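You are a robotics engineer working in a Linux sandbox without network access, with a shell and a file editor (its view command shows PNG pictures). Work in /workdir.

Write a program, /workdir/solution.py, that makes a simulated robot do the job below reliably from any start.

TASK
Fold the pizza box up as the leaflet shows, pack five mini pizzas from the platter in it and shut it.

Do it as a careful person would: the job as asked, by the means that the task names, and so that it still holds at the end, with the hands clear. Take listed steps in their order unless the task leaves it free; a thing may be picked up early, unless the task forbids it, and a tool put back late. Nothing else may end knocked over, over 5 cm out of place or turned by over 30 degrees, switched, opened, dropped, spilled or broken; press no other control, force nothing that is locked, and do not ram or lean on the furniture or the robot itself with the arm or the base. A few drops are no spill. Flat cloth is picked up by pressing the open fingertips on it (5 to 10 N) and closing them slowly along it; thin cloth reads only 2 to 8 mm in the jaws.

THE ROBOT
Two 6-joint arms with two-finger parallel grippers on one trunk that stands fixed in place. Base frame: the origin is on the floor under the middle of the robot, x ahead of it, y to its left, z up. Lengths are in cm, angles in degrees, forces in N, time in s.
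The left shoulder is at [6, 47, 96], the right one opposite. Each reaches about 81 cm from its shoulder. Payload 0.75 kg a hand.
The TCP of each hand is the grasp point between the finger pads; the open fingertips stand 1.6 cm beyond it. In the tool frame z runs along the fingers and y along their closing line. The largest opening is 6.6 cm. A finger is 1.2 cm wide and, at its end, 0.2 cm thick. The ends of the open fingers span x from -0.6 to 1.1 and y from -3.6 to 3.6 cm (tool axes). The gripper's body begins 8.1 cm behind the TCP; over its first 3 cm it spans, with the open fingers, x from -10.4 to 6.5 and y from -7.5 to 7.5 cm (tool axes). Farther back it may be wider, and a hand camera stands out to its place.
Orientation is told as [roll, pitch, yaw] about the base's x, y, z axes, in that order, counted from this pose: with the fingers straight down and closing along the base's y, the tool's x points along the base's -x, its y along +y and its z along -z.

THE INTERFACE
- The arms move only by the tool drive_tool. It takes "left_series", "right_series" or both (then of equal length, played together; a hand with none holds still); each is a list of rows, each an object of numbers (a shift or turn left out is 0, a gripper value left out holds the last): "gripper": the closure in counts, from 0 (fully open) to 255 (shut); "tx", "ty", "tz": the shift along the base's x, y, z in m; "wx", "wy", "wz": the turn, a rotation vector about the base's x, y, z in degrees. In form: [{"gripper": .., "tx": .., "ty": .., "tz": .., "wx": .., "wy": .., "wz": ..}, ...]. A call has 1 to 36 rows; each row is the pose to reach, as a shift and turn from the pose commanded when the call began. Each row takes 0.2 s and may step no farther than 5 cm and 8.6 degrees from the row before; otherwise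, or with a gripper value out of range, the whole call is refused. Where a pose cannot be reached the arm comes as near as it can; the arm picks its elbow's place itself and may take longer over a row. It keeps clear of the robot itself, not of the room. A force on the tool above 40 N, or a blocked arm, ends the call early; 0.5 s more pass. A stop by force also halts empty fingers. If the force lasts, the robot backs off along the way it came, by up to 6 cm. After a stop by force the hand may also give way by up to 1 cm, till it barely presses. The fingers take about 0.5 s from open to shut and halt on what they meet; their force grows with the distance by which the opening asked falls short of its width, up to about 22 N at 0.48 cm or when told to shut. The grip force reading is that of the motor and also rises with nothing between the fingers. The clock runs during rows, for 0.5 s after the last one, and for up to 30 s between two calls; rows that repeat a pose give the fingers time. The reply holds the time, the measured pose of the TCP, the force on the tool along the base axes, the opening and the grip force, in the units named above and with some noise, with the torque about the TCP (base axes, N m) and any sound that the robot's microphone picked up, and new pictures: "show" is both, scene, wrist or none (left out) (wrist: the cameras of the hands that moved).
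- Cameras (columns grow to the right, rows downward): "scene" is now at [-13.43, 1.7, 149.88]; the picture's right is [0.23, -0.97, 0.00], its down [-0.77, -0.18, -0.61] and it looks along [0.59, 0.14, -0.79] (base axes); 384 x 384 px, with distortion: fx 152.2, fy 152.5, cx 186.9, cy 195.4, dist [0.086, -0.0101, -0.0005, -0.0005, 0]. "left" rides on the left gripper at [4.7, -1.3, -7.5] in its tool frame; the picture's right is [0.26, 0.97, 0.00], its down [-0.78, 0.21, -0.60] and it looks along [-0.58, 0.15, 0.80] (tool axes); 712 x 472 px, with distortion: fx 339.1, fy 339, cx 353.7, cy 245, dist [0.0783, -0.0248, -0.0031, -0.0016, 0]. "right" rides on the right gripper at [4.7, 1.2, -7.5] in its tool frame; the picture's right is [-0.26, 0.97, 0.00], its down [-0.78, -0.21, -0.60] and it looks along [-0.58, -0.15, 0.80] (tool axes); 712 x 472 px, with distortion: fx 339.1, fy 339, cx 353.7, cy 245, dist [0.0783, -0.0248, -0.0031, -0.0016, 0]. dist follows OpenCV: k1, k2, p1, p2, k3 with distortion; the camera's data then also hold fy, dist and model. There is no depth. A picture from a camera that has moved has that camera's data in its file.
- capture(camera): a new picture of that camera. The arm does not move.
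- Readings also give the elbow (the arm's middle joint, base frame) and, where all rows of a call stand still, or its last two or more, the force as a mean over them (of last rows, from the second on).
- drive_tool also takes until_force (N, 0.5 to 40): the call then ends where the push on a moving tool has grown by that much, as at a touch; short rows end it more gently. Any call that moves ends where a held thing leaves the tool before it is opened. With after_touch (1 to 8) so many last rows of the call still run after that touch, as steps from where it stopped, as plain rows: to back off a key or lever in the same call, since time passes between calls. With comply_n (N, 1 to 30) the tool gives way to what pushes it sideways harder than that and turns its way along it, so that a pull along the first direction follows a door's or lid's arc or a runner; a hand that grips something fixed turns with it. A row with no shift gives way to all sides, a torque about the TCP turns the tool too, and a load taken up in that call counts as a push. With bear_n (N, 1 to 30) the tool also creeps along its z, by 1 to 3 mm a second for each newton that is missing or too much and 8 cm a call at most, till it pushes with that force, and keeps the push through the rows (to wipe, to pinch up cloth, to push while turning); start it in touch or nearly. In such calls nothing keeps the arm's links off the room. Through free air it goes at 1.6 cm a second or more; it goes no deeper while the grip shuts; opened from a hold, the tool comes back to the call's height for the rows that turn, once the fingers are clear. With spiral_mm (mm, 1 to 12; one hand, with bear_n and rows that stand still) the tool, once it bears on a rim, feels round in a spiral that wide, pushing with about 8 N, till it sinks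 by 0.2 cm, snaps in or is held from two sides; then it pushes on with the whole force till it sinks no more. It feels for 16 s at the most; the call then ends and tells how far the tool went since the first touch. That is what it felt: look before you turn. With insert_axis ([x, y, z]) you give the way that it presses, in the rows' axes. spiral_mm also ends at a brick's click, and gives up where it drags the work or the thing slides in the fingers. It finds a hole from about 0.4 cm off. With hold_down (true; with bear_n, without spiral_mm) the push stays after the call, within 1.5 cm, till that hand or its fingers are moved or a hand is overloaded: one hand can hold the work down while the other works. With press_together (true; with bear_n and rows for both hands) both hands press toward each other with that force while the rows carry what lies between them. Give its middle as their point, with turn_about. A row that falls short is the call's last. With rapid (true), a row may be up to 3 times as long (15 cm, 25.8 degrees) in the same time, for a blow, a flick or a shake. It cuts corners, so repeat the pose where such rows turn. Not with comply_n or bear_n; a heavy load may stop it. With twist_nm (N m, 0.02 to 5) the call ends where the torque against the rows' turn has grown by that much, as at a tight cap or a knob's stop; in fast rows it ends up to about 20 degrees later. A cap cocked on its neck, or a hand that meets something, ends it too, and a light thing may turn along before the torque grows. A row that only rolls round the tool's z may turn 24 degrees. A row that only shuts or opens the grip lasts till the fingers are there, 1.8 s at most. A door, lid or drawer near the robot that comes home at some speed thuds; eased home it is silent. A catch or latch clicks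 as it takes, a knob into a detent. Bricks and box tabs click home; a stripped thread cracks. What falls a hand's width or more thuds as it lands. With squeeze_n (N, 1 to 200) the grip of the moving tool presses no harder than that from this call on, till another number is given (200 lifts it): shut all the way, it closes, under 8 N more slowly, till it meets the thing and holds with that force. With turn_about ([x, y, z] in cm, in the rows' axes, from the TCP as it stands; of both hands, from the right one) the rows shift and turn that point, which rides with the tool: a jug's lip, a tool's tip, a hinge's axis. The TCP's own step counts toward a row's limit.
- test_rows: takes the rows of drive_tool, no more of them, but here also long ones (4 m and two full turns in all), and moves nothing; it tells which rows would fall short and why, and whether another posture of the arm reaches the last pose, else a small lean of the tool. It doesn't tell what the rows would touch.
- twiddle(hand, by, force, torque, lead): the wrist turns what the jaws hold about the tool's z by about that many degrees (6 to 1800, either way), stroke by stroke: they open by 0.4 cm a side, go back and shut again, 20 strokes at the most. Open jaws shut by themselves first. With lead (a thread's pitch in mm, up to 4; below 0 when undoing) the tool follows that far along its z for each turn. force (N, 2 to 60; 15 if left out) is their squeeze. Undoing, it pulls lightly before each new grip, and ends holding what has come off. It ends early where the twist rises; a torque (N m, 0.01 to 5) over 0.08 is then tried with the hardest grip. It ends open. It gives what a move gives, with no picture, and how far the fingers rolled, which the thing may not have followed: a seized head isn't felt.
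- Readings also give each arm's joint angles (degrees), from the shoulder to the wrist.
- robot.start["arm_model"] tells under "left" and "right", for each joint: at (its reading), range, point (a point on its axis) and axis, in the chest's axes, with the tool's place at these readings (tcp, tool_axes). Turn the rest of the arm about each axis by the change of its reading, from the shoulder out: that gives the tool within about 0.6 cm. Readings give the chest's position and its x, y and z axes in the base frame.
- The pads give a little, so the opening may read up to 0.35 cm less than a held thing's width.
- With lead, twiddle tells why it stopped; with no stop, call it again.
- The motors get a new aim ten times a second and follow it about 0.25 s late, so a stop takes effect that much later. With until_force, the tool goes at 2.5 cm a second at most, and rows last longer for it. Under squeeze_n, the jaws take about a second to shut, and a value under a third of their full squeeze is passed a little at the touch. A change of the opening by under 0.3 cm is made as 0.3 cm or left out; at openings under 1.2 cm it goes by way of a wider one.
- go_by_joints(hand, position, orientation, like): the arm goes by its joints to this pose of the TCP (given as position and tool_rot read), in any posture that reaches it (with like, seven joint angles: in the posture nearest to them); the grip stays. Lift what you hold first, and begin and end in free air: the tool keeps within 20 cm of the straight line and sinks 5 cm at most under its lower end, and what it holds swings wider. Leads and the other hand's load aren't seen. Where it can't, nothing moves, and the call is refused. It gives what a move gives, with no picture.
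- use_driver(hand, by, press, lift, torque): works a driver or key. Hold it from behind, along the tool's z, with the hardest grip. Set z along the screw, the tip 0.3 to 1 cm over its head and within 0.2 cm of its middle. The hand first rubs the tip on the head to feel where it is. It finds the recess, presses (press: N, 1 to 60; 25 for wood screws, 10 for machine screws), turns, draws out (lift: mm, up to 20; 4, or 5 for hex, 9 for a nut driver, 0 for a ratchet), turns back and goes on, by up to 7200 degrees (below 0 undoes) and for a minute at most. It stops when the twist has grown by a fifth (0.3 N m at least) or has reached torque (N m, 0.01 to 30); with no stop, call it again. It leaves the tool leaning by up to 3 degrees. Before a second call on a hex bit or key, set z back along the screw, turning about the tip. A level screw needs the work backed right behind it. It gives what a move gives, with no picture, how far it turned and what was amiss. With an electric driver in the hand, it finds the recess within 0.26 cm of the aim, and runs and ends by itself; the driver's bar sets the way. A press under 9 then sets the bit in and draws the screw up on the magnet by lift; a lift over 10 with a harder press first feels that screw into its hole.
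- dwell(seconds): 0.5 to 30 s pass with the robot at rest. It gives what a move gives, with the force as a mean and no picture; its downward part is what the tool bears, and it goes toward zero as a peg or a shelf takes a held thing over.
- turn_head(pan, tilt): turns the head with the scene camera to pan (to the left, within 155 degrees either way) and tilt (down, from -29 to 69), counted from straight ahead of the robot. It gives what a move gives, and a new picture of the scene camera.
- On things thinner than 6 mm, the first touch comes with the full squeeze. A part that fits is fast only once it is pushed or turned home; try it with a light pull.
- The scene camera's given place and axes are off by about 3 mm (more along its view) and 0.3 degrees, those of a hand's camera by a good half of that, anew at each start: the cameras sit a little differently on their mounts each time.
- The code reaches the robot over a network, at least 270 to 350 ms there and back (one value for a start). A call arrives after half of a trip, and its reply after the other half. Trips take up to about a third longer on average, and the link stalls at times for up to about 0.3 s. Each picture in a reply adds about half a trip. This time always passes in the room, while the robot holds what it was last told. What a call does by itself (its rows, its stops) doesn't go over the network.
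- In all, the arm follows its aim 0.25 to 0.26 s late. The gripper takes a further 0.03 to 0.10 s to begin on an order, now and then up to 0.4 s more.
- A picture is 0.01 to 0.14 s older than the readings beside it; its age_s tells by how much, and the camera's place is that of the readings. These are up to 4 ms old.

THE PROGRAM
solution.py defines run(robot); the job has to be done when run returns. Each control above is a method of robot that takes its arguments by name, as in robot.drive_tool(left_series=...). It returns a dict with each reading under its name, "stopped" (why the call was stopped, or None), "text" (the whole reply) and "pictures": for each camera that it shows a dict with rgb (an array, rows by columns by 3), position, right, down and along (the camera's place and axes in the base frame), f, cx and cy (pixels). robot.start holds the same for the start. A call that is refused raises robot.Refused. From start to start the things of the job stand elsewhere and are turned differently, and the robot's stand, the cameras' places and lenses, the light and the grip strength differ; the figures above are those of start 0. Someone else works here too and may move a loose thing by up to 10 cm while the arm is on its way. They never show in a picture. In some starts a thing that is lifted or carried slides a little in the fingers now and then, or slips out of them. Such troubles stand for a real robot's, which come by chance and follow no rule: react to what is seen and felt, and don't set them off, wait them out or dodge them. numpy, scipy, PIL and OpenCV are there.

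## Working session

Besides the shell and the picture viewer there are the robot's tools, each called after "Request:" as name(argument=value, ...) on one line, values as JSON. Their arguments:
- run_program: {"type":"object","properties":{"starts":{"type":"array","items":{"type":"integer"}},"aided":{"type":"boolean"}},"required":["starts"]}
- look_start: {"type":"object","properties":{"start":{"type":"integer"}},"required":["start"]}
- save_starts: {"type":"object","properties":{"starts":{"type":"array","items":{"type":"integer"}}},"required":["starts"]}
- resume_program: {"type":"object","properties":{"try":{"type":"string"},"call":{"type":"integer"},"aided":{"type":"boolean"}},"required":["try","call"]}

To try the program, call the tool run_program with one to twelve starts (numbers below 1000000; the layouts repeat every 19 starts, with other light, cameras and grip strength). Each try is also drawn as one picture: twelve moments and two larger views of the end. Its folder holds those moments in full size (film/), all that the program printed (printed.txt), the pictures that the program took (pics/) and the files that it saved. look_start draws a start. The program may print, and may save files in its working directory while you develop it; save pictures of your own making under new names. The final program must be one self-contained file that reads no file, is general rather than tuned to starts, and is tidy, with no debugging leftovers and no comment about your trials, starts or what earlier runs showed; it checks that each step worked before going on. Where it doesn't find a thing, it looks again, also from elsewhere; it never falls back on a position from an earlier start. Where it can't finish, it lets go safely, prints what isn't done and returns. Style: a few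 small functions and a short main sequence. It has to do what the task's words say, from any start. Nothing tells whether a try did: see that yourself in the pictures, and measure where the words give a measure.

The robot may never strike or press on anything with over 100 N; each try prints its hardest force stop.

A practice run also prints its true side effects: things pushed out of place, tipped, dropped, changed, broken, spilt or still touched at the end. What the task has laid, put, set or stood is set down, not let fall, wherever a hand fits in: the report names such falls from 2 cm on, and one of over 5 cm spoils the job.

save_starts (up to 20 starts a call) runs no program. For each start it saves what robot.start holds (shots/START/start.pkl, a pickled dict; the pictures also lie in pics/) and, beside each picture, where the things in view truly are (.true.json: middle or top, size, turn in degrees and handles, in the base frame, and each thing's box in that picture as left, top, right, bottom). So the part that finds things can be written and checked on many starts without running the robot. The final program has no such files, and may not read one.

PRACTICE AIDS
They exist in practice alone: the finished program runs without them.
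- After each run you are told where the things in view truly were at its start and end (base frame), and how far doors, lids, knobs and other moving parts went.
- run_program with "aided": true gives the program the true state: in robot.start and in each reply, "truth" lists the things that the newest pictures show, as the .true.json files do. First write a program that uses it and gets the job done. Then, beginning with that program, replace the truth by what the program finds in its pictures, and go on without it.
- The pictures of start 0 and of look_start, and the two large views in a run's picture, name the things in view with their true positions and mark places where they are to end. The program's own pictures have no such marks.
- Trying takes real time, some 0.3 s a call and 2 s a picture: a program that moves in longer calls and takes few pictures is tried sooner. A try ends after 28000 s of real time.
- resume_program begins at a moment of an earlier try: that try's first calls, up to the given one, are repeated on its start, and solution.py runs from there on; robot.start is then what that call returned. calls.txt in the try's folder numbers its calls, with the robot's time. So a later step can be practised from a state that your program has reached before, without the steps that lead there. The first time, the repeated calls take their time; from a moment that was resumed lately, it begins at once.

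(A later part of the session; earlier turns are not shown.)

Request:
resume_program(try="008_start15", call=16, aided=true)

```text
start 15: the program ran to its end; ended at 99 s after 17 calls; force stops 0; side effects: pizza box is still touched; picture: runs/009_start15/film.png
truly, at the start (base frame, cm): pizza box middle [36.1, 2.5, 74.1], turned -1.0 degrees; mini pizza middle [52.4, -38.0, 76.0], turned 131.0 degrees; pizza box inside top [36.1, 2.6, 74.3], turned -1.0 degrees; mini pizza middle [43.6, -23.4, 76.0], turned -149.0 degrees; mini pizza middle [43.0, -38.7, 76.0], turned 61.0 degrees; mini pizza middle [48.0, -30.7, 76.0], turned -9.0 degrees; mini pizza middle [38.6, -31.3, 76.0], turned -79.0 degrees; pizza box left side middle [24.1, 2.6, 74.1], turned to 0.0 degrees (shut 90.0, open 0.0); pizza box left front ear middle [23.9, -10.1, 74.1], turned to -0.0 degrees (shut 90.0, open 0.0); pizza box front wall middle [36.0, -10.1, 74.1], turned to -0.0 degrees (shut 90.0, open 0.0); pizza box wall top middle [35.9, -12.8, 74.1], turned to 0.0 degrees (shut 90.0, open 0.0); pizza box inner wall middle [35.9, -15.5, 74.1], turned to 0.0 degrees (shut 90.0, open 0.0); pizza box left back ear middle [24.3, 15.2, 74.1], turned to 0.0 degrees (shut 90.0, open 0.0); pizza box back wall middle [36.3, 15.1, 74.1], turned to -0.0 degrees (shut 90.0, open 0.0); pizza box right side middle [48.2, 2.3, 74.1], turned to 0.0 degrees (shut 90.0, open 0.0); pizza box right front ear middle [48.0, -10.4, 74.1], turned to -0.0 degrees (shut 90.0, open 0.0)
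truly, at the end (base frame, cm): pizza box middle [35.3, 2.3, 74.1], turned -6.0 degrees; mini pizza middle [52.3, -38.0, 76.0], turned 132.0 degrees; pizza box inside top [35.3, 2.4, 74.3], turned -6.0 degrees; mini pizza middle [43.4, -23.6, 76.0], turned -148.0 degrees; mini pizza middle [43.0, -38.9, 76.0], turned 62.0 degrees; mini pizza middle [47.9, -30.8, 76.0], turned -8.0 degrees; mini pizza middle [38.5, -31.5, 76.0], turned -78.0 degrees; pizza box back wall middle [36.6, 14.8, 74.2], turned to 0.0 degrees (shut 90.0, open 0.0); pizza box right side middle [47.3, 1.0, 74.1], turned to 0.0 degrees (shut 90.0, open 0.0); pizza box right front ear middle [45.9, -11.7, 74.2], turned to 0.0 degrees (shut 90.0, open 0.0); pizza box right back ear middle [48.6, 13.4, 74.2], turned to 0.1 degrees (shut 90.0, open 0.0); pizza box left back ear middle [24.6, 16.0, 74.2], turned to 0.0 degrees (shut 90.0, open 0.0); pizza box front wall middle [34.0, -10.2, 74.2], turned to 0.0 degrees (shut 90.0, open 0.0); pizza box lid middle [37.9, 26.8, 74.2], turned to -0.0 degrees (shut 90.0, open 0.0); pizza box left side middle [23.3, 3.5, 74.2], turned to 0.0 degrees (shut 90.0, open 0.0); pizza box wall top middle [33.7, -13.0, 74.2], turned to 0.0 degrees (shut 90.0, open 0.0)
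truly, parts that move: pizza box left side turns from 90 (shut) to 0 (open) degrees: 0 at the start, 0 to 0 on the way, 0 at the end; pizza box left front ear turns from 90 (shut) to 0 (open) degrees: -0 at the start, -0 to -0 on the way, -0 at the end; pizza box front wall turns from 90 (shut) to 0 (open) degrees: -0 at the start, -0 to -0 on the way, 0 at the end; pizza box wall top turns from 90 (shut) to 0 (open) degrees: 0 at the start, 0 to 0 on the way, 0 at the end; pizza box inner wall turns from 90 (shut) to 0 (open) degrees: 0 at the start, 0 to 0 on the way, -0 at the end; pizza box left back ear turns from 90 (shut) to 0 (open) degrees: 0 at the start, 0 to 0 on the way, 0 at the end; pizza box back wall turns from 90 (shut) to 0 (open) degrees: -0 at the start, -0 to -0 on the way, 0 at the end; pizza box right side turns from 90 (shut) to 0 (open) degrees: 0 at the start, 0 to 0 on the way, 0 at the end
1 above | l [3.02 7.89 4.99] e[ 0.02 -0.11 -0.01] F[-4  4  2] w0.0| r [15.12 -6.94  4.82] e[-0.17  0.06 -0.18] F[-9 -6  2] w5.0| box [-0.2 -0.2  0. ] -0 t0 
2 L | l [2.91 7.94 0.37] e[-0.09 -0.06  0.57] F[-9  9 18] w0.0| box [-0.1 -0.3  0. ] -0 t0 
3 R down | r [15.1  -6.94  0.19] e[-0.1   0.06  0.24] F[-8 -5  5] w5.0| box [-0.1 -0.3  0. ] -0 t0 
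4 squeeze 6 | r [13.12 -7.03  0.44] e[ 0.38 -0.03  0.05] F[6 3 3] w0.0| box [-0.6 -0.4  0. ] -3 t0 
5 up 0.3 | r [12.92 -7.13  0.83] e[ 0.18 -0.13  0.15] F[ 5  4 -5] w0.0| box [-0.6 -0.4  0. ] -3 t0 
6 up 0.8 | r [13.01 -7.1   1.4 ] e[ 0.27 -0.1   0.21] F[12  8 -5] w0.0| box [-0.6 -0.4  0. ] -3 t0 
7 open | r [16.15 -7.21  0.93] e[ 0.17 -0.21  0.32] F[ 5  3 -4] w6.6| box [-0.6 -0.4  0. ] -3 t0 
8 R down | r [15.32 -7.22  0.17] e[ 0.15 -0.22  0.21] F[-10  -8   6] w5.0| box [-0.6 -0.5  0. ] -3 t0 
9 squeeze 12 | r [13.52 -7.46  0.46] e[ 0.78 -0.46  0.07] F[-7 -7  3] w0.0| box [-0.9 -0.4  0. ] -4 t0 
10 up 0.3 | r [13.01 -7.05  0.95] e[ 0.27 -0.05  0.27] F[ 6  4 -5] w0.0| box [-0.9 -0.4  0. ] -4 t0 
11 up 0.8 | r [12.93 -7.11  1.35] e[ 0.2  -0.11  0.17] F[10  8 -5] w0.0| box [-0.9 -0.4  0. ] -4 t0 
12 open | r [16.18 -7.16  0.81] e[ 0.21 -0.16  0.19] F[ 9  6 -5] w6.5| box [-0.9 -0.4  0. ] -4 t0 
13 R down | r [15.24 -7.11  0.2 ] e[ 0.08 -0.11  0.24] F[-9 -7  5] w4.9| box [-0.9 -0.4  0. ] -4 t0 
14 squeeze 20 | r [13.14 -7.08  0.47] e[ 0.41 -0.08  0.09] F[-2 -1  2] w0.0| box [-1.  -0.4  0. ] -5 t0 
15 up 0.3 | r [13.13 -7.01  1.19] e[ 0.39 -0.01  0.5 ] F[12  8 -4] w0.0| box [-1.  -0.4  0. ] -5 t0 
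16 up 0.8 | r [12.93 -7.25  1.2 ] e[ 0.2  -0.25  0.01] F[ 6  5 -4] w0.0| box [-1.  -0.4  0. ] -5 t0 
17 open | r [16.12 -7.2   0.79] e[ 0.16 -0.2   0.17] F[12  8 -4] w6.5| box [-1.  -0.4  0. ] -5 t0
```

```bash
cd /workdir; ls; ls dev runs; wc -l dev/*.py
```

```text
dev
pics
runs
shots
solution.py
start0
tmp
dev:
an1.py
an2.py
an3.py
an4.py
arm.py
box.py
build.sh
cam.py
devlib.py
exp1.py
exp2.py
exp3.py
exp4.py
geo0.py
kin.py
logrobot.py
mont.py
rd.py
rect0.py
track.py

runs:
002_start1
003_start12
004_start12
005_start12
005_start15
006_start15
007_start15
008_start15
009_start15
   21 dev/an1.py
   19 dev/an2.py
   33 dev/an3.py
   32 dev/an4.py
  124 dev/arm.py
   80 dev/box.py
   19 dev/cam.py
   65 dev/devlib.py
   36 dev/exp1.py
   16 dev/exp2.py
   18 dev/exp3.py
   18 dev/exp4.py
   23 dev/geo0.py
   41 dev/kin.py
   25 dev/logrobot.py
   15 dev/mont.py
   12 dev/rd.py
   36 dev/rect0.py
   85 dev/track.py
  718 total
```

```bash
cd /workdir/dev; cat kin.py box.py track.py
```

```text
import numpy as np
from scipy.spatial.transform import Rotation as Rot
SIGN = {'left': -1.0, 'right': 1.0}
R0 = np.diag([-1.0, 1.0, -1.0])
UPPER, BEND, FORE, HAND = 30.594, np.radians(11.31), 30.0, 19.97
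LIM = np.radians([[-175, 175], [-104, 70], [2, 178], [-175, 175], [-105, 126], [-175, 175]])
def rz(a): c, s = np.cos(a), np.sin(a); return np.array([[c, -s, 0], [s, c, 0], [0, 0, 1.0]])
def ry(a): c, s = np.cos(a), np.sin(a); return np.array([[c, 0, s], [0, 1.0, 0], [-s, 0, c]])
def rx(a): c, s = np.cos(a), np.sin(a); return np.array([[1.0, 0, 0], [0, c, -s], [0, s, c]])
def rot_of(rpy): return Rot.from_euler('xyz', rpy, degrees=True).as_matrix() @ R0
def rpy_of(R): return Rot.from_matrix(R @ R0).as_euler('xyz', degrees=True)
def rotvec(R): return Rot.from_matrix(R).as_rotvec()
def expm(w): return Rot.from_rotvec(w).as_matrix()
def shoulder(h): return np.array([6.0, -47.0 * SIGN[h], 96.0])
def chain(h, q):
    s = SIGN[h]; S = shoulder(h)
    A = rz(s * q[0]); E = S + A @ ry(q[1] + BEND)[:, 2] * UPPER
    B = A @ ry(q[1] + q[2]); W = E + B[:, 2] * FORE
    C = B @ rz(s * q[3]); R = C @ ry(q[4]) @ rz(s * q[5])
    axes = np.array([[0, 0, s], A[:, 1], A[:, 1], s * B[:, 2], C[:, 1], s * R[:, 2]])
    return W + R[:, 2] * HAND, R, axes, np.array([S, S, E, W, W, W])
def fk(h, q): return chain(h, q)[:2]
def jac(h, q):
    p, R, ax, pt = chain(h, q)
    return np.vstack([np.cross(ax, p - pt).T, ax.T])
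def ik(h, p, R, near=None):
    s = SIGN[h]; w = p - R[:, 2] * HAND - shoulder(h)
    d = np.linalg.norm(w)
    if d > UPPER + FORE - 0.05: return None
    az = np.arctan2(w[1], w[0])
    el = np.arccos(np.clip((d * d - UPPER ** 2 - FORE ** 2) / (2 * UPPER * FORE), -1, 1))
    up = np.arctan2(np.hypot(w[0], w[1]), w[2]) - np.arctan2(FORE * np.sin(el), UPPER + FORE * np.cos(el))
    M = (rz(az) @ ry(up + el)).T @ R
    b = np.arccos(np.clip(M[2, 2], -1, 1)); a = np.arctan2(M[1, 2], M[0, 2]); c = np.arctan2(M[2, 1], -M[2, 0])
    wrap = lambda x: (x + np.pi) % (2 * np.pi) - np.pi
    sols = [np.array([s * az, up - BEND, el + BEND, s * wrap(a + k), b * sg, s * wrap(c + k)]) for k, sg in ((0, 1), (np.pi, -1))]
    if near is None: return sols[0]
    return min(sols, key=lambda q: np.abs(q - near).sum())
def inlim(q, m=0.0): return q is not None and np.all(q > LIM[:, 0] + m) and np.all(q < LIM[:, 1] - m)
def joints(r, h): return np.radians(np.delete(r[h + '_joint angles'], 2))
def readpose(r, h): return np.array(r[h + '_position']), rot_of(r[h + '_tool_rot'])
import numpy as np, cv2
from scipy.spatial.transform import Rotation as Rot
CARD = 0.3
def _both(pts): return [(u, v) for u, v in pts] + [(-u, v) for u, v in pts[::-1]]
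PANELS = {
    'base': (None, (0, 0), (0, 0), _both([(9.65, -10.16), (9.65, 10.16)])),
    'front': ('base', (0, -10.16), (0, -1), _both([(9.75, -14.96), (9.75, -10.16)])),
    'top': ('front', (0, -14.96), (0, -1), _both([(9.3, -15.64), (9.3, -14.96)])),
    'inner': ('top', (0, -15.64), (0, -1), _both([(9.2, -20.2), (9.3, -15.64)])),
    'back': ('base', (0, 10.16), (0, 1), _both([(9.65, 10.16), (9.65, 14.96)])),
    'lid': ('back', (0, 14.96), (0, 1), _both([(9.2, 14.96), (9.2, 34.3)])),
    'flap': ('lid', (0, 34.3), (0, 1), _both([(8.75, 34.3), (7.6, 38.4)])),
}
for _s, _k in ((-1, '-'), (1, '+')):
    for _n, _p, _h, _e, _o in (
            ('side', 'base', (9.65, 0), (1, 0), [(9.65, -9.83), (14.45, -9.83), (14.45, 9.83), (9.65, 9.83)]),
            ('fear', 'side' + _k, (0, -9.83), (0, -1), [(9.95, -15.75), (13.1, -15.75), (14.3, -13.95), (14.3, -9.83), (9.95, -9.83)]),
            ('bear', 'side' + _k, (0, 9.83), (0, 1), [(9.95, 9.83), (14.3, 9.83), (14.3, 13.5), (13.2, 15.35), (9.95, 15.35)]),
            ('wing', 'lid', (9.2, 0), (1, 0), [(9.2, 15.5), (10.4, 15.85), (11.5, 16.8), (12.4, 18.2), (13.15, 20.1), (13.15, 32.3), (9.2, 33.7)])):
        PANELS[_n + _k] = (_p, (_s * _h[0], _h[1]), (_s * _e[0], _e[1]), [(_s * u, v) for u, v in _o[::_s]])
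NAMES = list(PANELS)
MARKS = [('base', (s * 3.6, -9.55), (s * 7.0, -9.55), 0.5) for s in (-1, 1)]

def frames(ang):
    out = {'base': (np.eye(3), np.array([0, 0, CARD / 2]))}
    for n, (par, h, e, _) in list(PANELS.items())[1:]:
        a = np.radians(ang.get(n, 0.0)); c, s = np.cos(a), np.sin(a)
        e = np.array([*e, 0.0]); z = np.array([0, 0, 1.0]); h = np.array([*h, 0.0])
        R = np.eye(3) + (c - 1) * (np.outer(e, e) + np.outer(z, z)) + s * (np.outer(z, e) - np.outer(e, z))
        Rp, tp = out[par]
        out[n] = (Rp @ R, tp + Rp @ (h - R @ h))
    return out

def _sides(n):
    o = np.array(PANELS[n][3], float); d = np.roll(o, -1, 0) - o
    return o, d, np.c_[d[:, 1], -d[:, 0]] / np.linalg.norm(d, axis=1, keepdims=True)
SIDES = {n: _sides(n) for n in NAMES}

def cast(F, eye, X):
    """Nearest panel on the rays from eye through X: (index or -1, share of the way to X)."""
    best, who = np.full(len(X), np.inf), np.full(len(X), -1)
    for i, n in enumerate(NAMES):
        R, t = F[n]; o, _, nor = SIDES[n]
        e = (eye - t) @ R; d = (X - eye) @ R
        s = -e[2] / np.where(np.abs(d[:, 2]) < 1e-9, 1e-9, d[:, 2])
        P = e[:2] + s[:, None] * d[:, :2]
        hit = (s > 0) & (s < best) & ((P @ nor.T - (o * nor).sum(1)).max(1) < 0.17)
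        best[hit], who[hit] = s[hit], i
    return who, best

def _samples(step=0.6):
    S = []
    for i, n in enumerate(NAMES):
        for j, (o, d, nor) in enumerate(zip(*SIDES[n])):
            k = max(1, int(round(np.linalg.norm(d) / step)))
            S += [(i, *(o + d * (m + 0.5) / k), *nor, j) for m in range(k)]
    for n, a, b, w in MARKS:
        S += [(NAMES.index(n), *(np.array(a) + (np.array(b) - a) * (m + 0.5) / 8), 0, 1, -1) for m in range(8)]
    return np.array(S)
SAMPLES = _samples()

def project(pic, R, t, X):
    c = (X - t) @ R; z = np.maximum(c[:, 2], 0.5)
    x, y = c[:, 0] / z, c[:, 1] / z; r2 = np.minimum(x * x + y * y, 3.0)
    k1, k2, p1, p2, k3 = pic['dist']; g = 1 + r2 * (k1 + r2 * (k2 + r2 * k3))
    return np.c_[pic['f'] * (x * g + 2 * p1 * x * y + p2 * (r2 + 2 * x * x)) + pic['cx'],
                 pic['fy'] * (y * g + 2 * p2 * x * y + p1 * (r2 + 2 * y * y)) + pic['cy']]

def place(F, idx, P):
    Rs = np.array([F[n][0] for n in NAMES])[idx]; ts = np.array([F[n][1] for n in NAMES])[idx]
    return np.einsum('nij,nj->ni', Rs, P) + ts

def draw(pic, R, t, ang, scale=1.0):
    im = cv2.resize(pic['rgb'][:, :, ::-1], None, fx=scale, fy=scale, interpolation=cv2.INTER_CUBIC)
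    F = frames(ang); S = SAMPLES; idx = S[:, 0].astype(int)
    X = place(F, idx, np.c_[S[:, 1:3], np.zeros(len(S))]); who, s = cast(F, t, X)
    ok = ((1 - s) * np.linalg.norm(X - t, axis=1) < 0.5) & (((X - t) @ R)[:, 2] > 1)
    for u, v in (project(pic, R, t, X[ok]) + 0.5) * scale - 0.5:
        if abs(u) < 5000 and abs(v) < 5000: cv2.circle(im, (int(u * 8), int(v * 8)), 8, (255, 0, 0), -1, cv2.LINE_AA, 3)
    return im
from box import *
def layers(pic):
    rgb = cv2.GaussianBlur(pic['rgb'].astype(np.float32), (0, 0), 0.8)
    tot = rgb.sum(2)
    tan = (rgb[..., 0] - rgb[..., 2]) / (tot + 25)
    return np.dstack([tan, np.log(tot + 25), tot / 3])

def edge_points(pic, R, t, ang):
    F = frames(ang); S = SAMPLES; idx = S[:, 0].astype(int); n = len(S)
    P = np.c_[S[:, 1:3], np.zeros(n)]; N = np.c_[S[:, 3:5], np.zeros(n)]
    X = place(F, idx, P); out = place(F, idx, P + N) - X; up = place(F, idx, P + [0, 0, 1]) - X
    view = X - t; dist = np.linalg.norm(view, axis=1); view /= dist[:, None]
    across = np.cross(np.cross(up, out), view); across /= np.linalg.norm(across, axis=1, keepdims=True) + 1e-9
    across *= np.where((across * out).sum(1) < 0, -1, 1)[:, None]
    mark = S[:, 5] < 0
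    P[:, 2] = CARD / 2 * np.where(mark, -np.sign((up * view).sum(1)), np.sign((across * up).sum(1)))
    X = place(F, idx, P)
    who, s = cast(F, t, X - across * 0.4)
    seen = (who == idx) & (np.abs((up * view).sum(1)) > 0.12)
    beyond, s2 = cast(F, t, X + across * 0.45)
    far, _ = cast(F, t, X + across * 0.9)
    kind = np.where(mark, 2, np.where((beyond < 0) & (far < 0), 0, 1))
    upb = np.array([F[m][0][:, 2] for m in NAMES])[beyond]
    flat = (beyond >= 0) & (np.abs(s2 - 1) * dist < 0.5) & ((upb * up).sum(1) > 0.94)
    kind[flat & ~mark] = 3
    seen &= (kind != 1) | ((beyond >= 0) & ((s2 - 1) * dist > -0.8))
    uv = project(pic, R, t, X); d = project(pic, R, t, X + across * 0.1) - uv
    tang = project(pic, R, t, X + np.cross(up, out) * 0.1) - uv
    nor = np.c_[tang[:, 1], -tang[:, 0]]; nor /= np.linalg.norm(nor, axis=1, keepdims=True) + 1e-9
    nor *= np.sign((nor * d).sum(1))[:, None]
    h, w = pic['rgb'].shape[:2]
    seen &= (((X - t) @ R)[:, 2] > 2) & (uv[:, 0] > 3) & (uv[:, 0] < w - 4) & (uv[:, 1] > 3) & (uv[:, 1] < h - 4)
    seen &= (((X - t) @ R)[:, 2] > 0.5 * dist)
    return dict(idx=idx[seen], P=P[seen], uv=uv[seen], nor=nor[seen], kind=kind[seen], k=np.flatnonzero(seen),
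                px=np.abs((d * nor).sum(1))[seen] * 10)

def match(L, E, reach, dark=45, kinds=(0, 2, 3)):
    off = np.arange(-reach - 8, reach + 9, dtype=np.float32)
    m = (E['uv'][:, None] + E['nor'][:, None] * off[None, :, None]).astype(np.float32)
    prof = cv2.remap(L, m[..., 0], m[..., 1], cv2.INTER_LINEAR, borderValue=(0, 0, 0))
    tan, lum, val = prof[..., 0], prof[..., 1], prof[..., 2]
    c = np.arange(8, len(off) - 8)
    mean = lambda a, lo, hi: sum(a[:, c + k] for k in range(lo, hi + 1)) / (hi - lo + 1)
    lit = np.minimum(mean(val, -7, -4), mean(val, 4, 7)) > dark
    step = (mean(tan, -3, -1) - mean(tan, 1, 3)) / 0.05
    step *= np.clip((mean(tan, -7, -4) - mean(tan, 4, 7)) / 0.07, 0, 1)
    ridge = (np.minimum(mean(lum, -8, -5), mean(lum, 5, 8)) - mean(lum, -2, 2)) / 0.03
    slot = (np.minimum(mean(tan, -8, -6), mean(tan, 6, 8)) - mean(tan, -3, 3)) / 0.02
    fold = np.abs(mean(lum, -2, -1) - mean(lum, 1, 2)) / 0.05
    kind = E['kind'][:, None]
    score = np.select([kind == 0, kind == 1, kind == 2], [step, fold, slot], ridge) * lit * np.isin(kind, kinds)
    j = np.argmax(np.minimum(score, 4 + 0.2 * score) * (1 - 0.4 * (off[c] / (reach + 1)) ** 2), 1).clip(1, len(c) - 2)
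    r = np.arange(len(j)); a, b, d = score[r, j - 1], score[r, j], score[r, j + 1]
    sub = np.clip(0.5 * (a - d) / np.minimum(a - 2 * b + d, -1e-6), -0.5, 0.5)
    return off[c][j] + sub, (b > 1) & (b >= a) & (b >= d), lit[:, len(c) // 2]

def fit(pic, R, t, ang, free=(), reaches=(50, 30, 16, 8, 5, 4), sig=(4.0, 1.5), siga=15.0, dark=45):
    """Camera pose (R, t) in the box frame and the free angles that lay the model on the picture."""
    L = layers(pic); R0_, t0, a0 = R, t, dict(ang); x = np.zeros(6 + len(free))
    prior = np.r_[[np.radians(sig[0])] * 3, [sig[1]] * 3, [siga] * len(free)]
    def state(x):
        return Rot.from_rotvec(x[:3]).as_matrix() @ R0_, t0 + x[3:6], {**a0, **{n: a0.get(n, 0) + x[6 + i] for i, n in enumerate(free)}}
    info = dict(n=0, good=0, rms=9, cov=np.diag(prior ** 2))
    for reach in reaches:
        E = edge_points(pic, *state(x))
        if len(E['uv']) < 10: break
        d, ok, lit = match(L, E, reach, dark, (0,) if reach > 16 else (0, 1, 2, 3) if reach < 9 else (0, 2))
        if ok.sum() < 10: break
        goal = (E['uv'] + E['nor'] * d[:, None])[ok]; idx, P, nor = E['idx'][ok], E['P'][ok], E['nor'][ok]
        base = np.array([1, 0.6, 1, 0.5])[E['kind'][ok]]
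        def res(x):
            R, t, a = state(x)
            return ((project(pic, R, t, place(frames(a), idx, P)) - goal) * nor).sum(1)
        r0, x0 = res(x), x.copy()
        J = np.array([(res(x + e * s * 1e-3) - r0) / (s * 1e-3) for e, s in zip(np.eye(len(x)), prior)]).T
        for sc in (reach, reach / 2, reach / 4, reach / 4, max(reach / 6, 1), max(reach / 6, 1)):
            r = r0 + J @ (x - x0); w = base / (1 + (r / sc) ** 2) ** 2 / (2.5 + reach / 5) ** 2
            H = J.T @ (J * w[:, None]) + np.diag(prior ** -2.0)
            x = x - np.linalg.solve(H, J.T @ (w * r) + x / prior ** 2)
        good = np.abs(r) < 2
        info = dict(n=int((lit & (E['kind'] == 0)).sum()), good=int((good & (E['kind'][ok] == 0)).sum()), rms=float(np.sqrt(np.mean(r[good] ** 2))) if good.any() else 9,
                    cov=np.linalg.inv(H), k=E['k'][ok], r=r / E['px'][ok], kind=E['kind'][ok], goal=goal)
    return (*state(x), info)
def campose(pic): return np.array([pic['right'], pic['down'], pic['along']]).T, np.array(pic['position'], float)
def ortho(R): U, _, V = np.linalg.svd(R); return U @ V
```

```bash
cd /workdir/dev; cat arm.py logrobot.py devlib.py build.sh exp4.py
```

```text
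from kin import *
from track import *
OPEN = 6.6
class Trouble(Exception): pass

def gravity(h, q):
    p, R, ax, pt = chain(h, q); tau = np.zeros(6)
    for m, c, k in ((0.8, (pt[1] + pt[2]) / 2, 2), (0.9, pt[2] * 0.45 + pt[3] * 0.55, 3), (0.75, pt[3] + R[:, 2] * 8, 6)):
        tau[:k] += m * 0.0981 * (ax[:, 1] * (c - pt)[:, 0] - ax[:, 0] * (c - pt)[:, 1])[:k]
    return tau

class Arm:
    def __init__(self, name, start):
        self.name, self.cal, self.way, self.gap = name, np.zeros(14), np.zeros(6), OPEN
        self.soft, self.trim, self.seen = np.ones((2, 6)), np.zeros(6), []
        self.read(start); self.goal = self.q.copy(); self.cmd = fk(name, self.q + self.lead(self.q))
    def read(self, r):
        h = self.name; near = joints(r, h); q = ik(h, *readpose(r, h), near)
        self.q = near if q is None or np.abs(q - near).max() > 0.02 else q
        self.force, self.width = np.array(r[h + '_ft_force']), r[h + '_grip_width']
    def bias(self, q, cal=None):
        cal = self.cal if cal is None else cal; g = gravity(self.name, q)
        return cal[:6] + np.array([0, 0, cal[12] * (g[2] - 3.3), 0, cal[13] * g[4], 0])
    def pose(self, q=None):
        q = self.q if q is None else q
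        return fk(self.name, q + self.bias(q))
    def solve(self, p, R, near=None):
        q = ik(self.name, p, R, self.goal if near is None else near)
        return None if q is None else q - self.bias(q)
    def lead_parts(self, q, way):
        g = gravity(self.name, q)
        return np.radians([-0.148 * g * [0, 1, 1, 0, 0, 0], way * (np.abs(g) * [0, 0.112, 0.125, 0, 0, 0] + [0.1, 0, 0, 0.2, 0.19, 0.2])])
    def lead(self, q):
        return (self.lead_parts(q, self.way) * self.soft).sum(0) + self.trim
    def camera(self, pic, q, cal=None):
        cal = self.cal if cal is None else cal
        p0, R0_ = fk(self.name, q); p1, R1 = fk(self.name, q + self.bias(q, cal)); Rc, tc = campose(pic)
        return R1 @ expm(cal[9:12]) @ R0_.T @ ortho(Rc), p1 + R1 @ (R0_.T @ (tc - p0) + cal[6:9])

class Rig:
    def __init__(self, robot):
        self.robot, self.last = robot, robot.start
        self.arms = {h: Arm(h, robot.start) for h in SIGN}
    def take(self, r):
        self.last = r
        for a in self.arms.values():
            if a.name + '_position' in r: a.read(r)
        return r
    def sync(self, a, p, R):
        r = self.take(self.robot.go_by_joints(hand=a.name, position=[float(x) for x in p], orientation=[float(x) for x in rpy_of(R)]))
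        a.cmd, a.goal, a.trim = (np.array(p, float), R), a.q.copy(), np.zeros(6)
    def play(self, plans, **kw):
        """plans: arm -> [(joints, gap)], one entry for each row."""
        n = max(len(p) for p in plans.values()); poses = {}
        for a, plan in plans.items():
            poses[a] = []
            for q, gap in plan + plan[-1:] * (n - len(plan)):
                a.way = np.clip(a.way + (q - a.goal) / np.radians(0.12), -1, 1); a.goal = q
                a.gap = a.gap if gap is None else gap
                poses[a].append((*fk(a.name, q + a.lead(q)), a.gap))
        show = kw.pop('show', 'none')
        for i in range(0, n, 36):
            series = {}
            for a in plans:
                (pc, Rc), part = a.cmd, poses[a][i:i + 36]
                series[a.name + '_series'] = [dict(zip(('gripper', 'tx', 'ty', 'tz', 'wx', 'wy', 'wz'), map(float, (
                    np.clip(255 * (1 - gap / OPEN), 0, 255), *(p - pc) / 100, *np.degrees(rotvec(R @ Rc.T)))))) for p, R, gap in part]
            r = self.take(self.robot.drive_tool(**series, show=show if i + 36 >= n else 'none', **kw))
            for a in plans: a.cmd = poses[a][i:i + 36][-1][:2]
            short = [l for l in r['text'].split('\n') if 'out of reach' in l]
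            if r['stopped'] or short:
                for a in (self.arms.values() if r['stopped'] else plans): a.goal, a.way = a.q.copy(), a.way * 0; a.cmd = fk(a.name, a.q + a.lead(a.q))
                print('stopped:', r['stopped'], short); break
        return r

def line(a, poses, step=1.0, turn=5.0, start=None):
    """Rows through poses (p, R, gap or None), in straight lines."""
    q = a.goal if start is None else start; p0, R0_ = a.pose(q); plan = []
    for p, R, gap in poses:
        w = rotvec(R @ R0_.T); n = max(1, int(np.ceil(max(np.linalg.norm(p - p0) / step, np.degrees(np.linalg.norm(w)) / turn) - 1e-3)))
        for k in range(1, n + 1):
            q = a.solve(p0 + (p - p0) * k / n, expm(w * k / n) @ R0_, q)
            if not inlim(q): raise Trouble('%s hand cannot reach %s' % (a.name, np.round(p)))
            plan.append((q, gap))
        p0, R0_ = p, R
    return plan

def swing(a, q1, gap=None, start=None):
    q0 = a.goal if start is None else start
    P = [fk(a.name, q0 + (q1 - q0) * s) for s in np.linspace(0, 1, 11)]
    d = max(max(np.linalg.norm(x[0] - y[0]) / 2.8, np.degrees(np.linalg.norm(rotvec(x[1] @ y[1].T))) / 6.0) for x, y in zip(P, P[1:]))
    n = max(1, int(np.ceil(d * 10)))
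    return [(q0 + (q1 - q0) * k / n, gap) for k in range(1, n + 1)]

def learn(a):
    """Refit how far the joints sag and stick, from a free move that has just ended."""
    a.seen.append((a.lead_parts(a.goal, a.way), ik(a.name, *a.cmd, a.goal) - a.q))
    for j in (1, 2):
        A = np.array([s[0][:, j] for s in a.seen]) / np.radians(0.2); y = np.array([s[1][j] for s in a.seen]) / np.radians(0.2)
        a.soft[:, j] = np.linalg.solve(A.T @ A + np.eye(2) * 25, A.T @ y + 25)

def tool(az, tilt, roll=0.0):
    """Fingers leaning by tilt from straight down toward azimuth az; at roll 0 the camera is underneath."""
    return rz(np.radians(az)) @ ry(-np.radians(tilt)) @ rz(np.radians(roll)) @ R0

def calibrate(rig, shots, box):
    """shots: (arm, joints, picture, fitted R, fitted t, information). box: x, y, z, yaw."""
    from scipy.optimize import least_squares
    arms = list(rig.arms.values())
    sd = np.r_[np.radians([1, 1, 1, 2.5, 2.5, 2.5]), [0.2] * 3, np.radians([0.2] * 3), np.radians([0.1, 0.5])]
    def res(x):
        B = rz(x[3]); out = [(x[:4] - box) / [2, 2, 0.4, 0.1]]
        cal = {a: x[4 + 14 * i:18 + 14 * i] for i, a in enumerate(arms)}
        for a, q, pic, R, t, W in shots:
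            Rc, tc = a.camera(pic, q, cal[a])
            out.append(W @ np.r_[rotvec(B.T @ Rc @ R.T), B.T @ (tc - x[:3]) - t])
        return np.concatenate(out + [cal[a] / sd for a in arms])
    s = least_squares(res, np.r_[box, np.zeros(28)], loss='soft_l1', f_scale=2.5, x_scale=np.r_[1, 1, 1, 0.02, sd, sd], max_nfev=25)
    for i, a in enumerate(arms): a.cal = s.x[4 + 14 * i:18 + 14 * i]
    return s.x[:4], s.fun[4:-28].reshape(-1, 6)

def weight(cov):
    floor = np.diag(np.r_[[np.radians(0.08)] * 3, [0.04] * 3] ** 2)
    return np.linalg.cholesky(np.linalg.inv(cov[:6, :6] + floor)).T
import pickle, cv2, threading, os, time, sys
class Log:
    def __init__(self, robot, limit=3000):
        self.r = robot; self.Refused = robot.Refused; self.start = robot.start; self.f = open('log.pkl', 'wb'); self.n = 0
        self.note = {}; self.t0 = time.time(); self.idle = time.time(); self.limit = limit
        threading.Thread(target=self.watch, daemon=True).start()
        self.put('start', {}, robot.start)
    def watch(self):
        ev = threading.Event()
        while True:
            ev.wait(5)
            if (self.idle and time.time() - self.idle > 240) or time.time() - self.t0 > self.limit + 200:
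                print('WATCHDOG', flush=True); os._exit(3)
    def put(self, name, kw, rep):
        rep = dict(rep); rep.pop('text', None) if name == 'capture' else None
        rep['pictures'] = {c: {**p, 'rgb': cv2.imencode('.jpg', p['rgb'], [1, 97, 7, 0x111111])[1]} for c, p in (rep.get('pictures') or {}).items()}
        pickle.dump(dict(n=self.n, name=name, kw=kw, rep=rep, note=self.note, real=time.time() - self.t0), self.f); self.f.flush(); self.note = {}; self.n += 1
    def __getattr__(self, name):
        def call(**kw):
            if time.time() - self.t0 > self.limit: raise SystemExit('real-time limit')
            self.idle = None
            try: rep = getattr(self.r, name)(**kw)
            finally: self.idle = time.time()
            self.put(name, kw, rep); return rep
        return call
np.set_printoptions(precision=2, suppress=True, linewidth=200)
SHORT = {'left side': 'side-', 'right side': 'side+', 'left front ear': 'fear-', 'right front ear': 'fear+', 'left back ear': 'bear-', 'right back ear': 'bear+',
         'front wall': 'front', 'wall top': 'top', 'inner wall': 'inner', 'back wall': 'back', 'lid': 'lid', 'lid flap': 'flap', 'left lid wing': 'wing-', 'right lid wing': 'wing+'}
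def tangles(r): return {SHORT[t['name'][10:]]: t['now'] for t in r.get('truth') or [] if t['name'][10:] in SHORT}
def tbox(r):
    T = {t['name']: t for t in r.get('truth') or []}
    if 'pizza box' not in T: return None
    b = T['pizza box']
    return np.array([*b['centre'][:2], b['centre'][2] - 0.1, np.radians(b['yaw'])]), b['tilt']
def W(box, p): return box[:3] + rz(box[3]) @ np.array(p, float)
def Bx(box, p): return rz(box[3]).T @ (p - box[:3])
def report(rig, box, tag=''):
    r = rig.last; tb = tbox(r); s = tag + ' |'
    for a in rig.arms.values():
        p, R = a.pose(); g, Rg = a.pose(a.goal); tip = np.array([0.3, 0, 1.6])
        s += ' %s tip %s err %s F %s w %.1f|' % (a.name[0], Bx(box, p + R @ tip), Bx(box, p + R @ tip) - Bx(box, g + Rg @ tip), np.round(a.force), a.width)
    if tb: s += ' box %s %.0f t%s' % (Bx(box, tb[0][:3]), np.degrees(tb[0][3] - box[3]), tb[1])
    print(rig.robot.n - 1, s, {k: round(v) for k, v in tangles(r).items() if abs(v) > 0.6}, r.get('sound') or '', flush=True)
def devcal(rig, box):
    L, Rr = rig.arms['left'], rig.arms['right']; shots = []
    for a, s in ((L, 1), (Rr, -1)): rig.sync(a, [30, 32 * s, 102], R0)
    for a, s in ((L, 1), (Rr, -1)):
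        for u, v, z, tilt, roll in ((0, 14, 19, 15, 0), (6, 8, 14, 10, 60), (-6, 6, 14, 20, -50), (3, 2, 9, 35, 15), (2, 10, 12, 5, 110), (-3, 10, 16, 25, -20)):
            p = W(box, [u, v * s, z]); d = p - shoulder(a.name)
            for extra in (0, 10, 20, 30):
                q = a.solve(p, tool(np.degrees(np.arctan2(d[1], d[0])), tilt + extra, roll * s))
                if inlim(q) and q[2] > 0.5: break
            else: continue
            plan = swing(a, q); r = rig.play({a: plan + plan[-1:]}, show='wrist'); learn(a)
            pic = r['pictures'][a.name]; Rc, tc = a.camera(pic, a.q); B = rz(box[3])
            R, t, _, info = fit(pic, B.T @ Rc, B.T @ (tc - box[:3]), {})
            if info['good'] > 40: shots.append((a, a.q.copy(), pic, R, t, weight(info['cov'])))
        rig.play({a: swing(a, a.solve(np.array([30, 28 * s, 98.]), tool(-40 * s, 10)))})
    box, res = calibrate(rig, shots, box)
    print('box', box, np.degrees(box[3]), 'res', np.sqrt((res ** 2).mean(1)))
    for a in (L, Rr): print(np.degrees(a.cal[:6]), a.cal[6:9], np.degrees(a.cal[9:]), a.soft[:, 1:3].ravel())
    return box
def save(rig, box, name):
    pickle.dump((box, {h: dict(vars(a)) for h, a in rig.arms.items()}), open(name, 'wb'))
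def low(R, gap=0.0, side=0):
    """Tool point of the lowest corner of the tip(s)."""
    ys = [s * (gap / 2 + t) for s in ((-1, 1) if side == 0 else (side,)) for t in (0, 0.25)]
    P = np.array([(x, y, 1.6) for x in (-0.2, 0.8) for y in ys]); z = P @ R[2]
    return P[z < z.min() + 0.03].mean(0)
def at(box, p, R, gap=0.0, side=0): return W(box, p) - R @ low(R, gap, side), R, gap
def report(rig, box, tag='', hands='lr'):
    r = rig.last; tb = tbox(r); s = tag + ' |'
    for a in rig.arms.values():
        if a.name[0] not in hands: continue
        p, R = a.pose(); g, Rg = a.pose(a.goal); tip = low(Rg, a.width, getattr(a, 'side', 0))
        s += ' %s %s e%s F%s w%.1f|' % (a.name[0], Bx(box, p + R @ tip), Bx(box, p + R @ tip) - Bx(box, g + Rg @ tip), np.round(rz(box[3]).T @ a.force).astype(int), a.width)
    if tb: s += ' box %s %.0f t%s' % (np.round(Bx(box, tb[0][:3]), 1), np.degrees(tb[0][3] - box[3]), tb[1])
    snd = [l for l in r['text'].split('\n') if 'sound' in l or 'click' in l]
    print(rig.robot.n - 1, s, ' '.join('%s:%d' % (k, round(v)) for k, v in sorted(tangles(r).items()) if abs(v) > 0.6), *snd, flush=True)
def restore(rig, path):
    box, st = pickle.load(open(path, 'rb'))
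    for h, a in rig.arms.items(): vars(a).update(st[h])
    return box
def unit(v): v = np.array(v, float); return v / np.linalg.norm(v)
def padtool(box, d, e, beta, gamma, flip=False):
    """Pads facing along d (box frame), ramp by beta, leaning along e by gamma. Returns R and the side of the pushing finger."""
    d, e, up = np.array([*d, 0.0]), np.array([*e, 0.0]), np.array([0, 0, 1.0]); b, g = np.radians([beta, gamma])
    n = d * np.cos(b) + up * np.sin(b); z = np.cos(g) * (d * np.sin(b) - up * np.cos(b)) + np.sin(g) * e
    s = 1 if (np.cross(n, z) @ e < 0) != flip else -1
    return rz(box[3]) @ np.array([np.cross(s * n, z), s * n, z]).T, -s
#!/bin/bash
cd /workdir/dev; cat kin.py box.py track.py arm.py logrobot.py devlib.py "$@" | grep -v -E '^from (kin|box|track|arm) import' > ../solution.py; cd ..; python3 -c "import solution"
def run(robot):
    robot = Log(robot, 900); rig = Rig(robot); L, Rr = rig.arms['left'], rig.arms['right']
    box = restore(rig, '/workdir/runs/008_start15/state.pkl'); yaw = np.degrees(box[3])
    def go(a, poses, tag, step=1.0, show='none', **kw):
        rig.play({a: line(a, poses, step)}, show=show, **kw); report(rig, box, tag, a.name[0])
    Rl = tool(yaw - 90, 20); Rt, s = padtool(box, (-1, 0), (0, 1), 10, 30); Rr.side = s
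    G = 5.0
    rig.play({L: swing(L, L.solve(*at(box, [3, 8, 5], Rl)[:2]), 0.0), Rr: swing(Rr, Rr.solve(*at(box, [15.3, -7, 5], Rt, G, s)[:2]), G)}, show='both'); report(rig, box, 'above')
    go(L, [at(box, [3, 8, -0.2], Rl)], 'L')
    for sq in (6, 12, 20):
        go(Rr, [at(box, [15.2, -7, 2], Rt, G, s), at(box, [15.2, -7, -0.05], Rt, G, s)], 'R down', squeeze_n=200)
        p, R, _ = at(box, [15.2, -7, -0.05], Rt, G, s)
        go(Rr, [(p, R, 0.0)] * 4, 'squeeze %d' % sq, squeeze_n=sq, show='wrist')
        for z in (0.3, 0.8, 1.6, 2.5):
            go(Rr, [(p + [0, 0, z], R, 0.0)], 'up %.1f' % z, 0.3)
            if z > 0.5 and tangles(rig.last).get('side+', 0) < 3: break
        go(Rr, [(p + [0, 0, z], R, 6.6)] * 2, 'open', show='wrist')
        if tangles(rig.last).get('side+', 0) > 3: break
```

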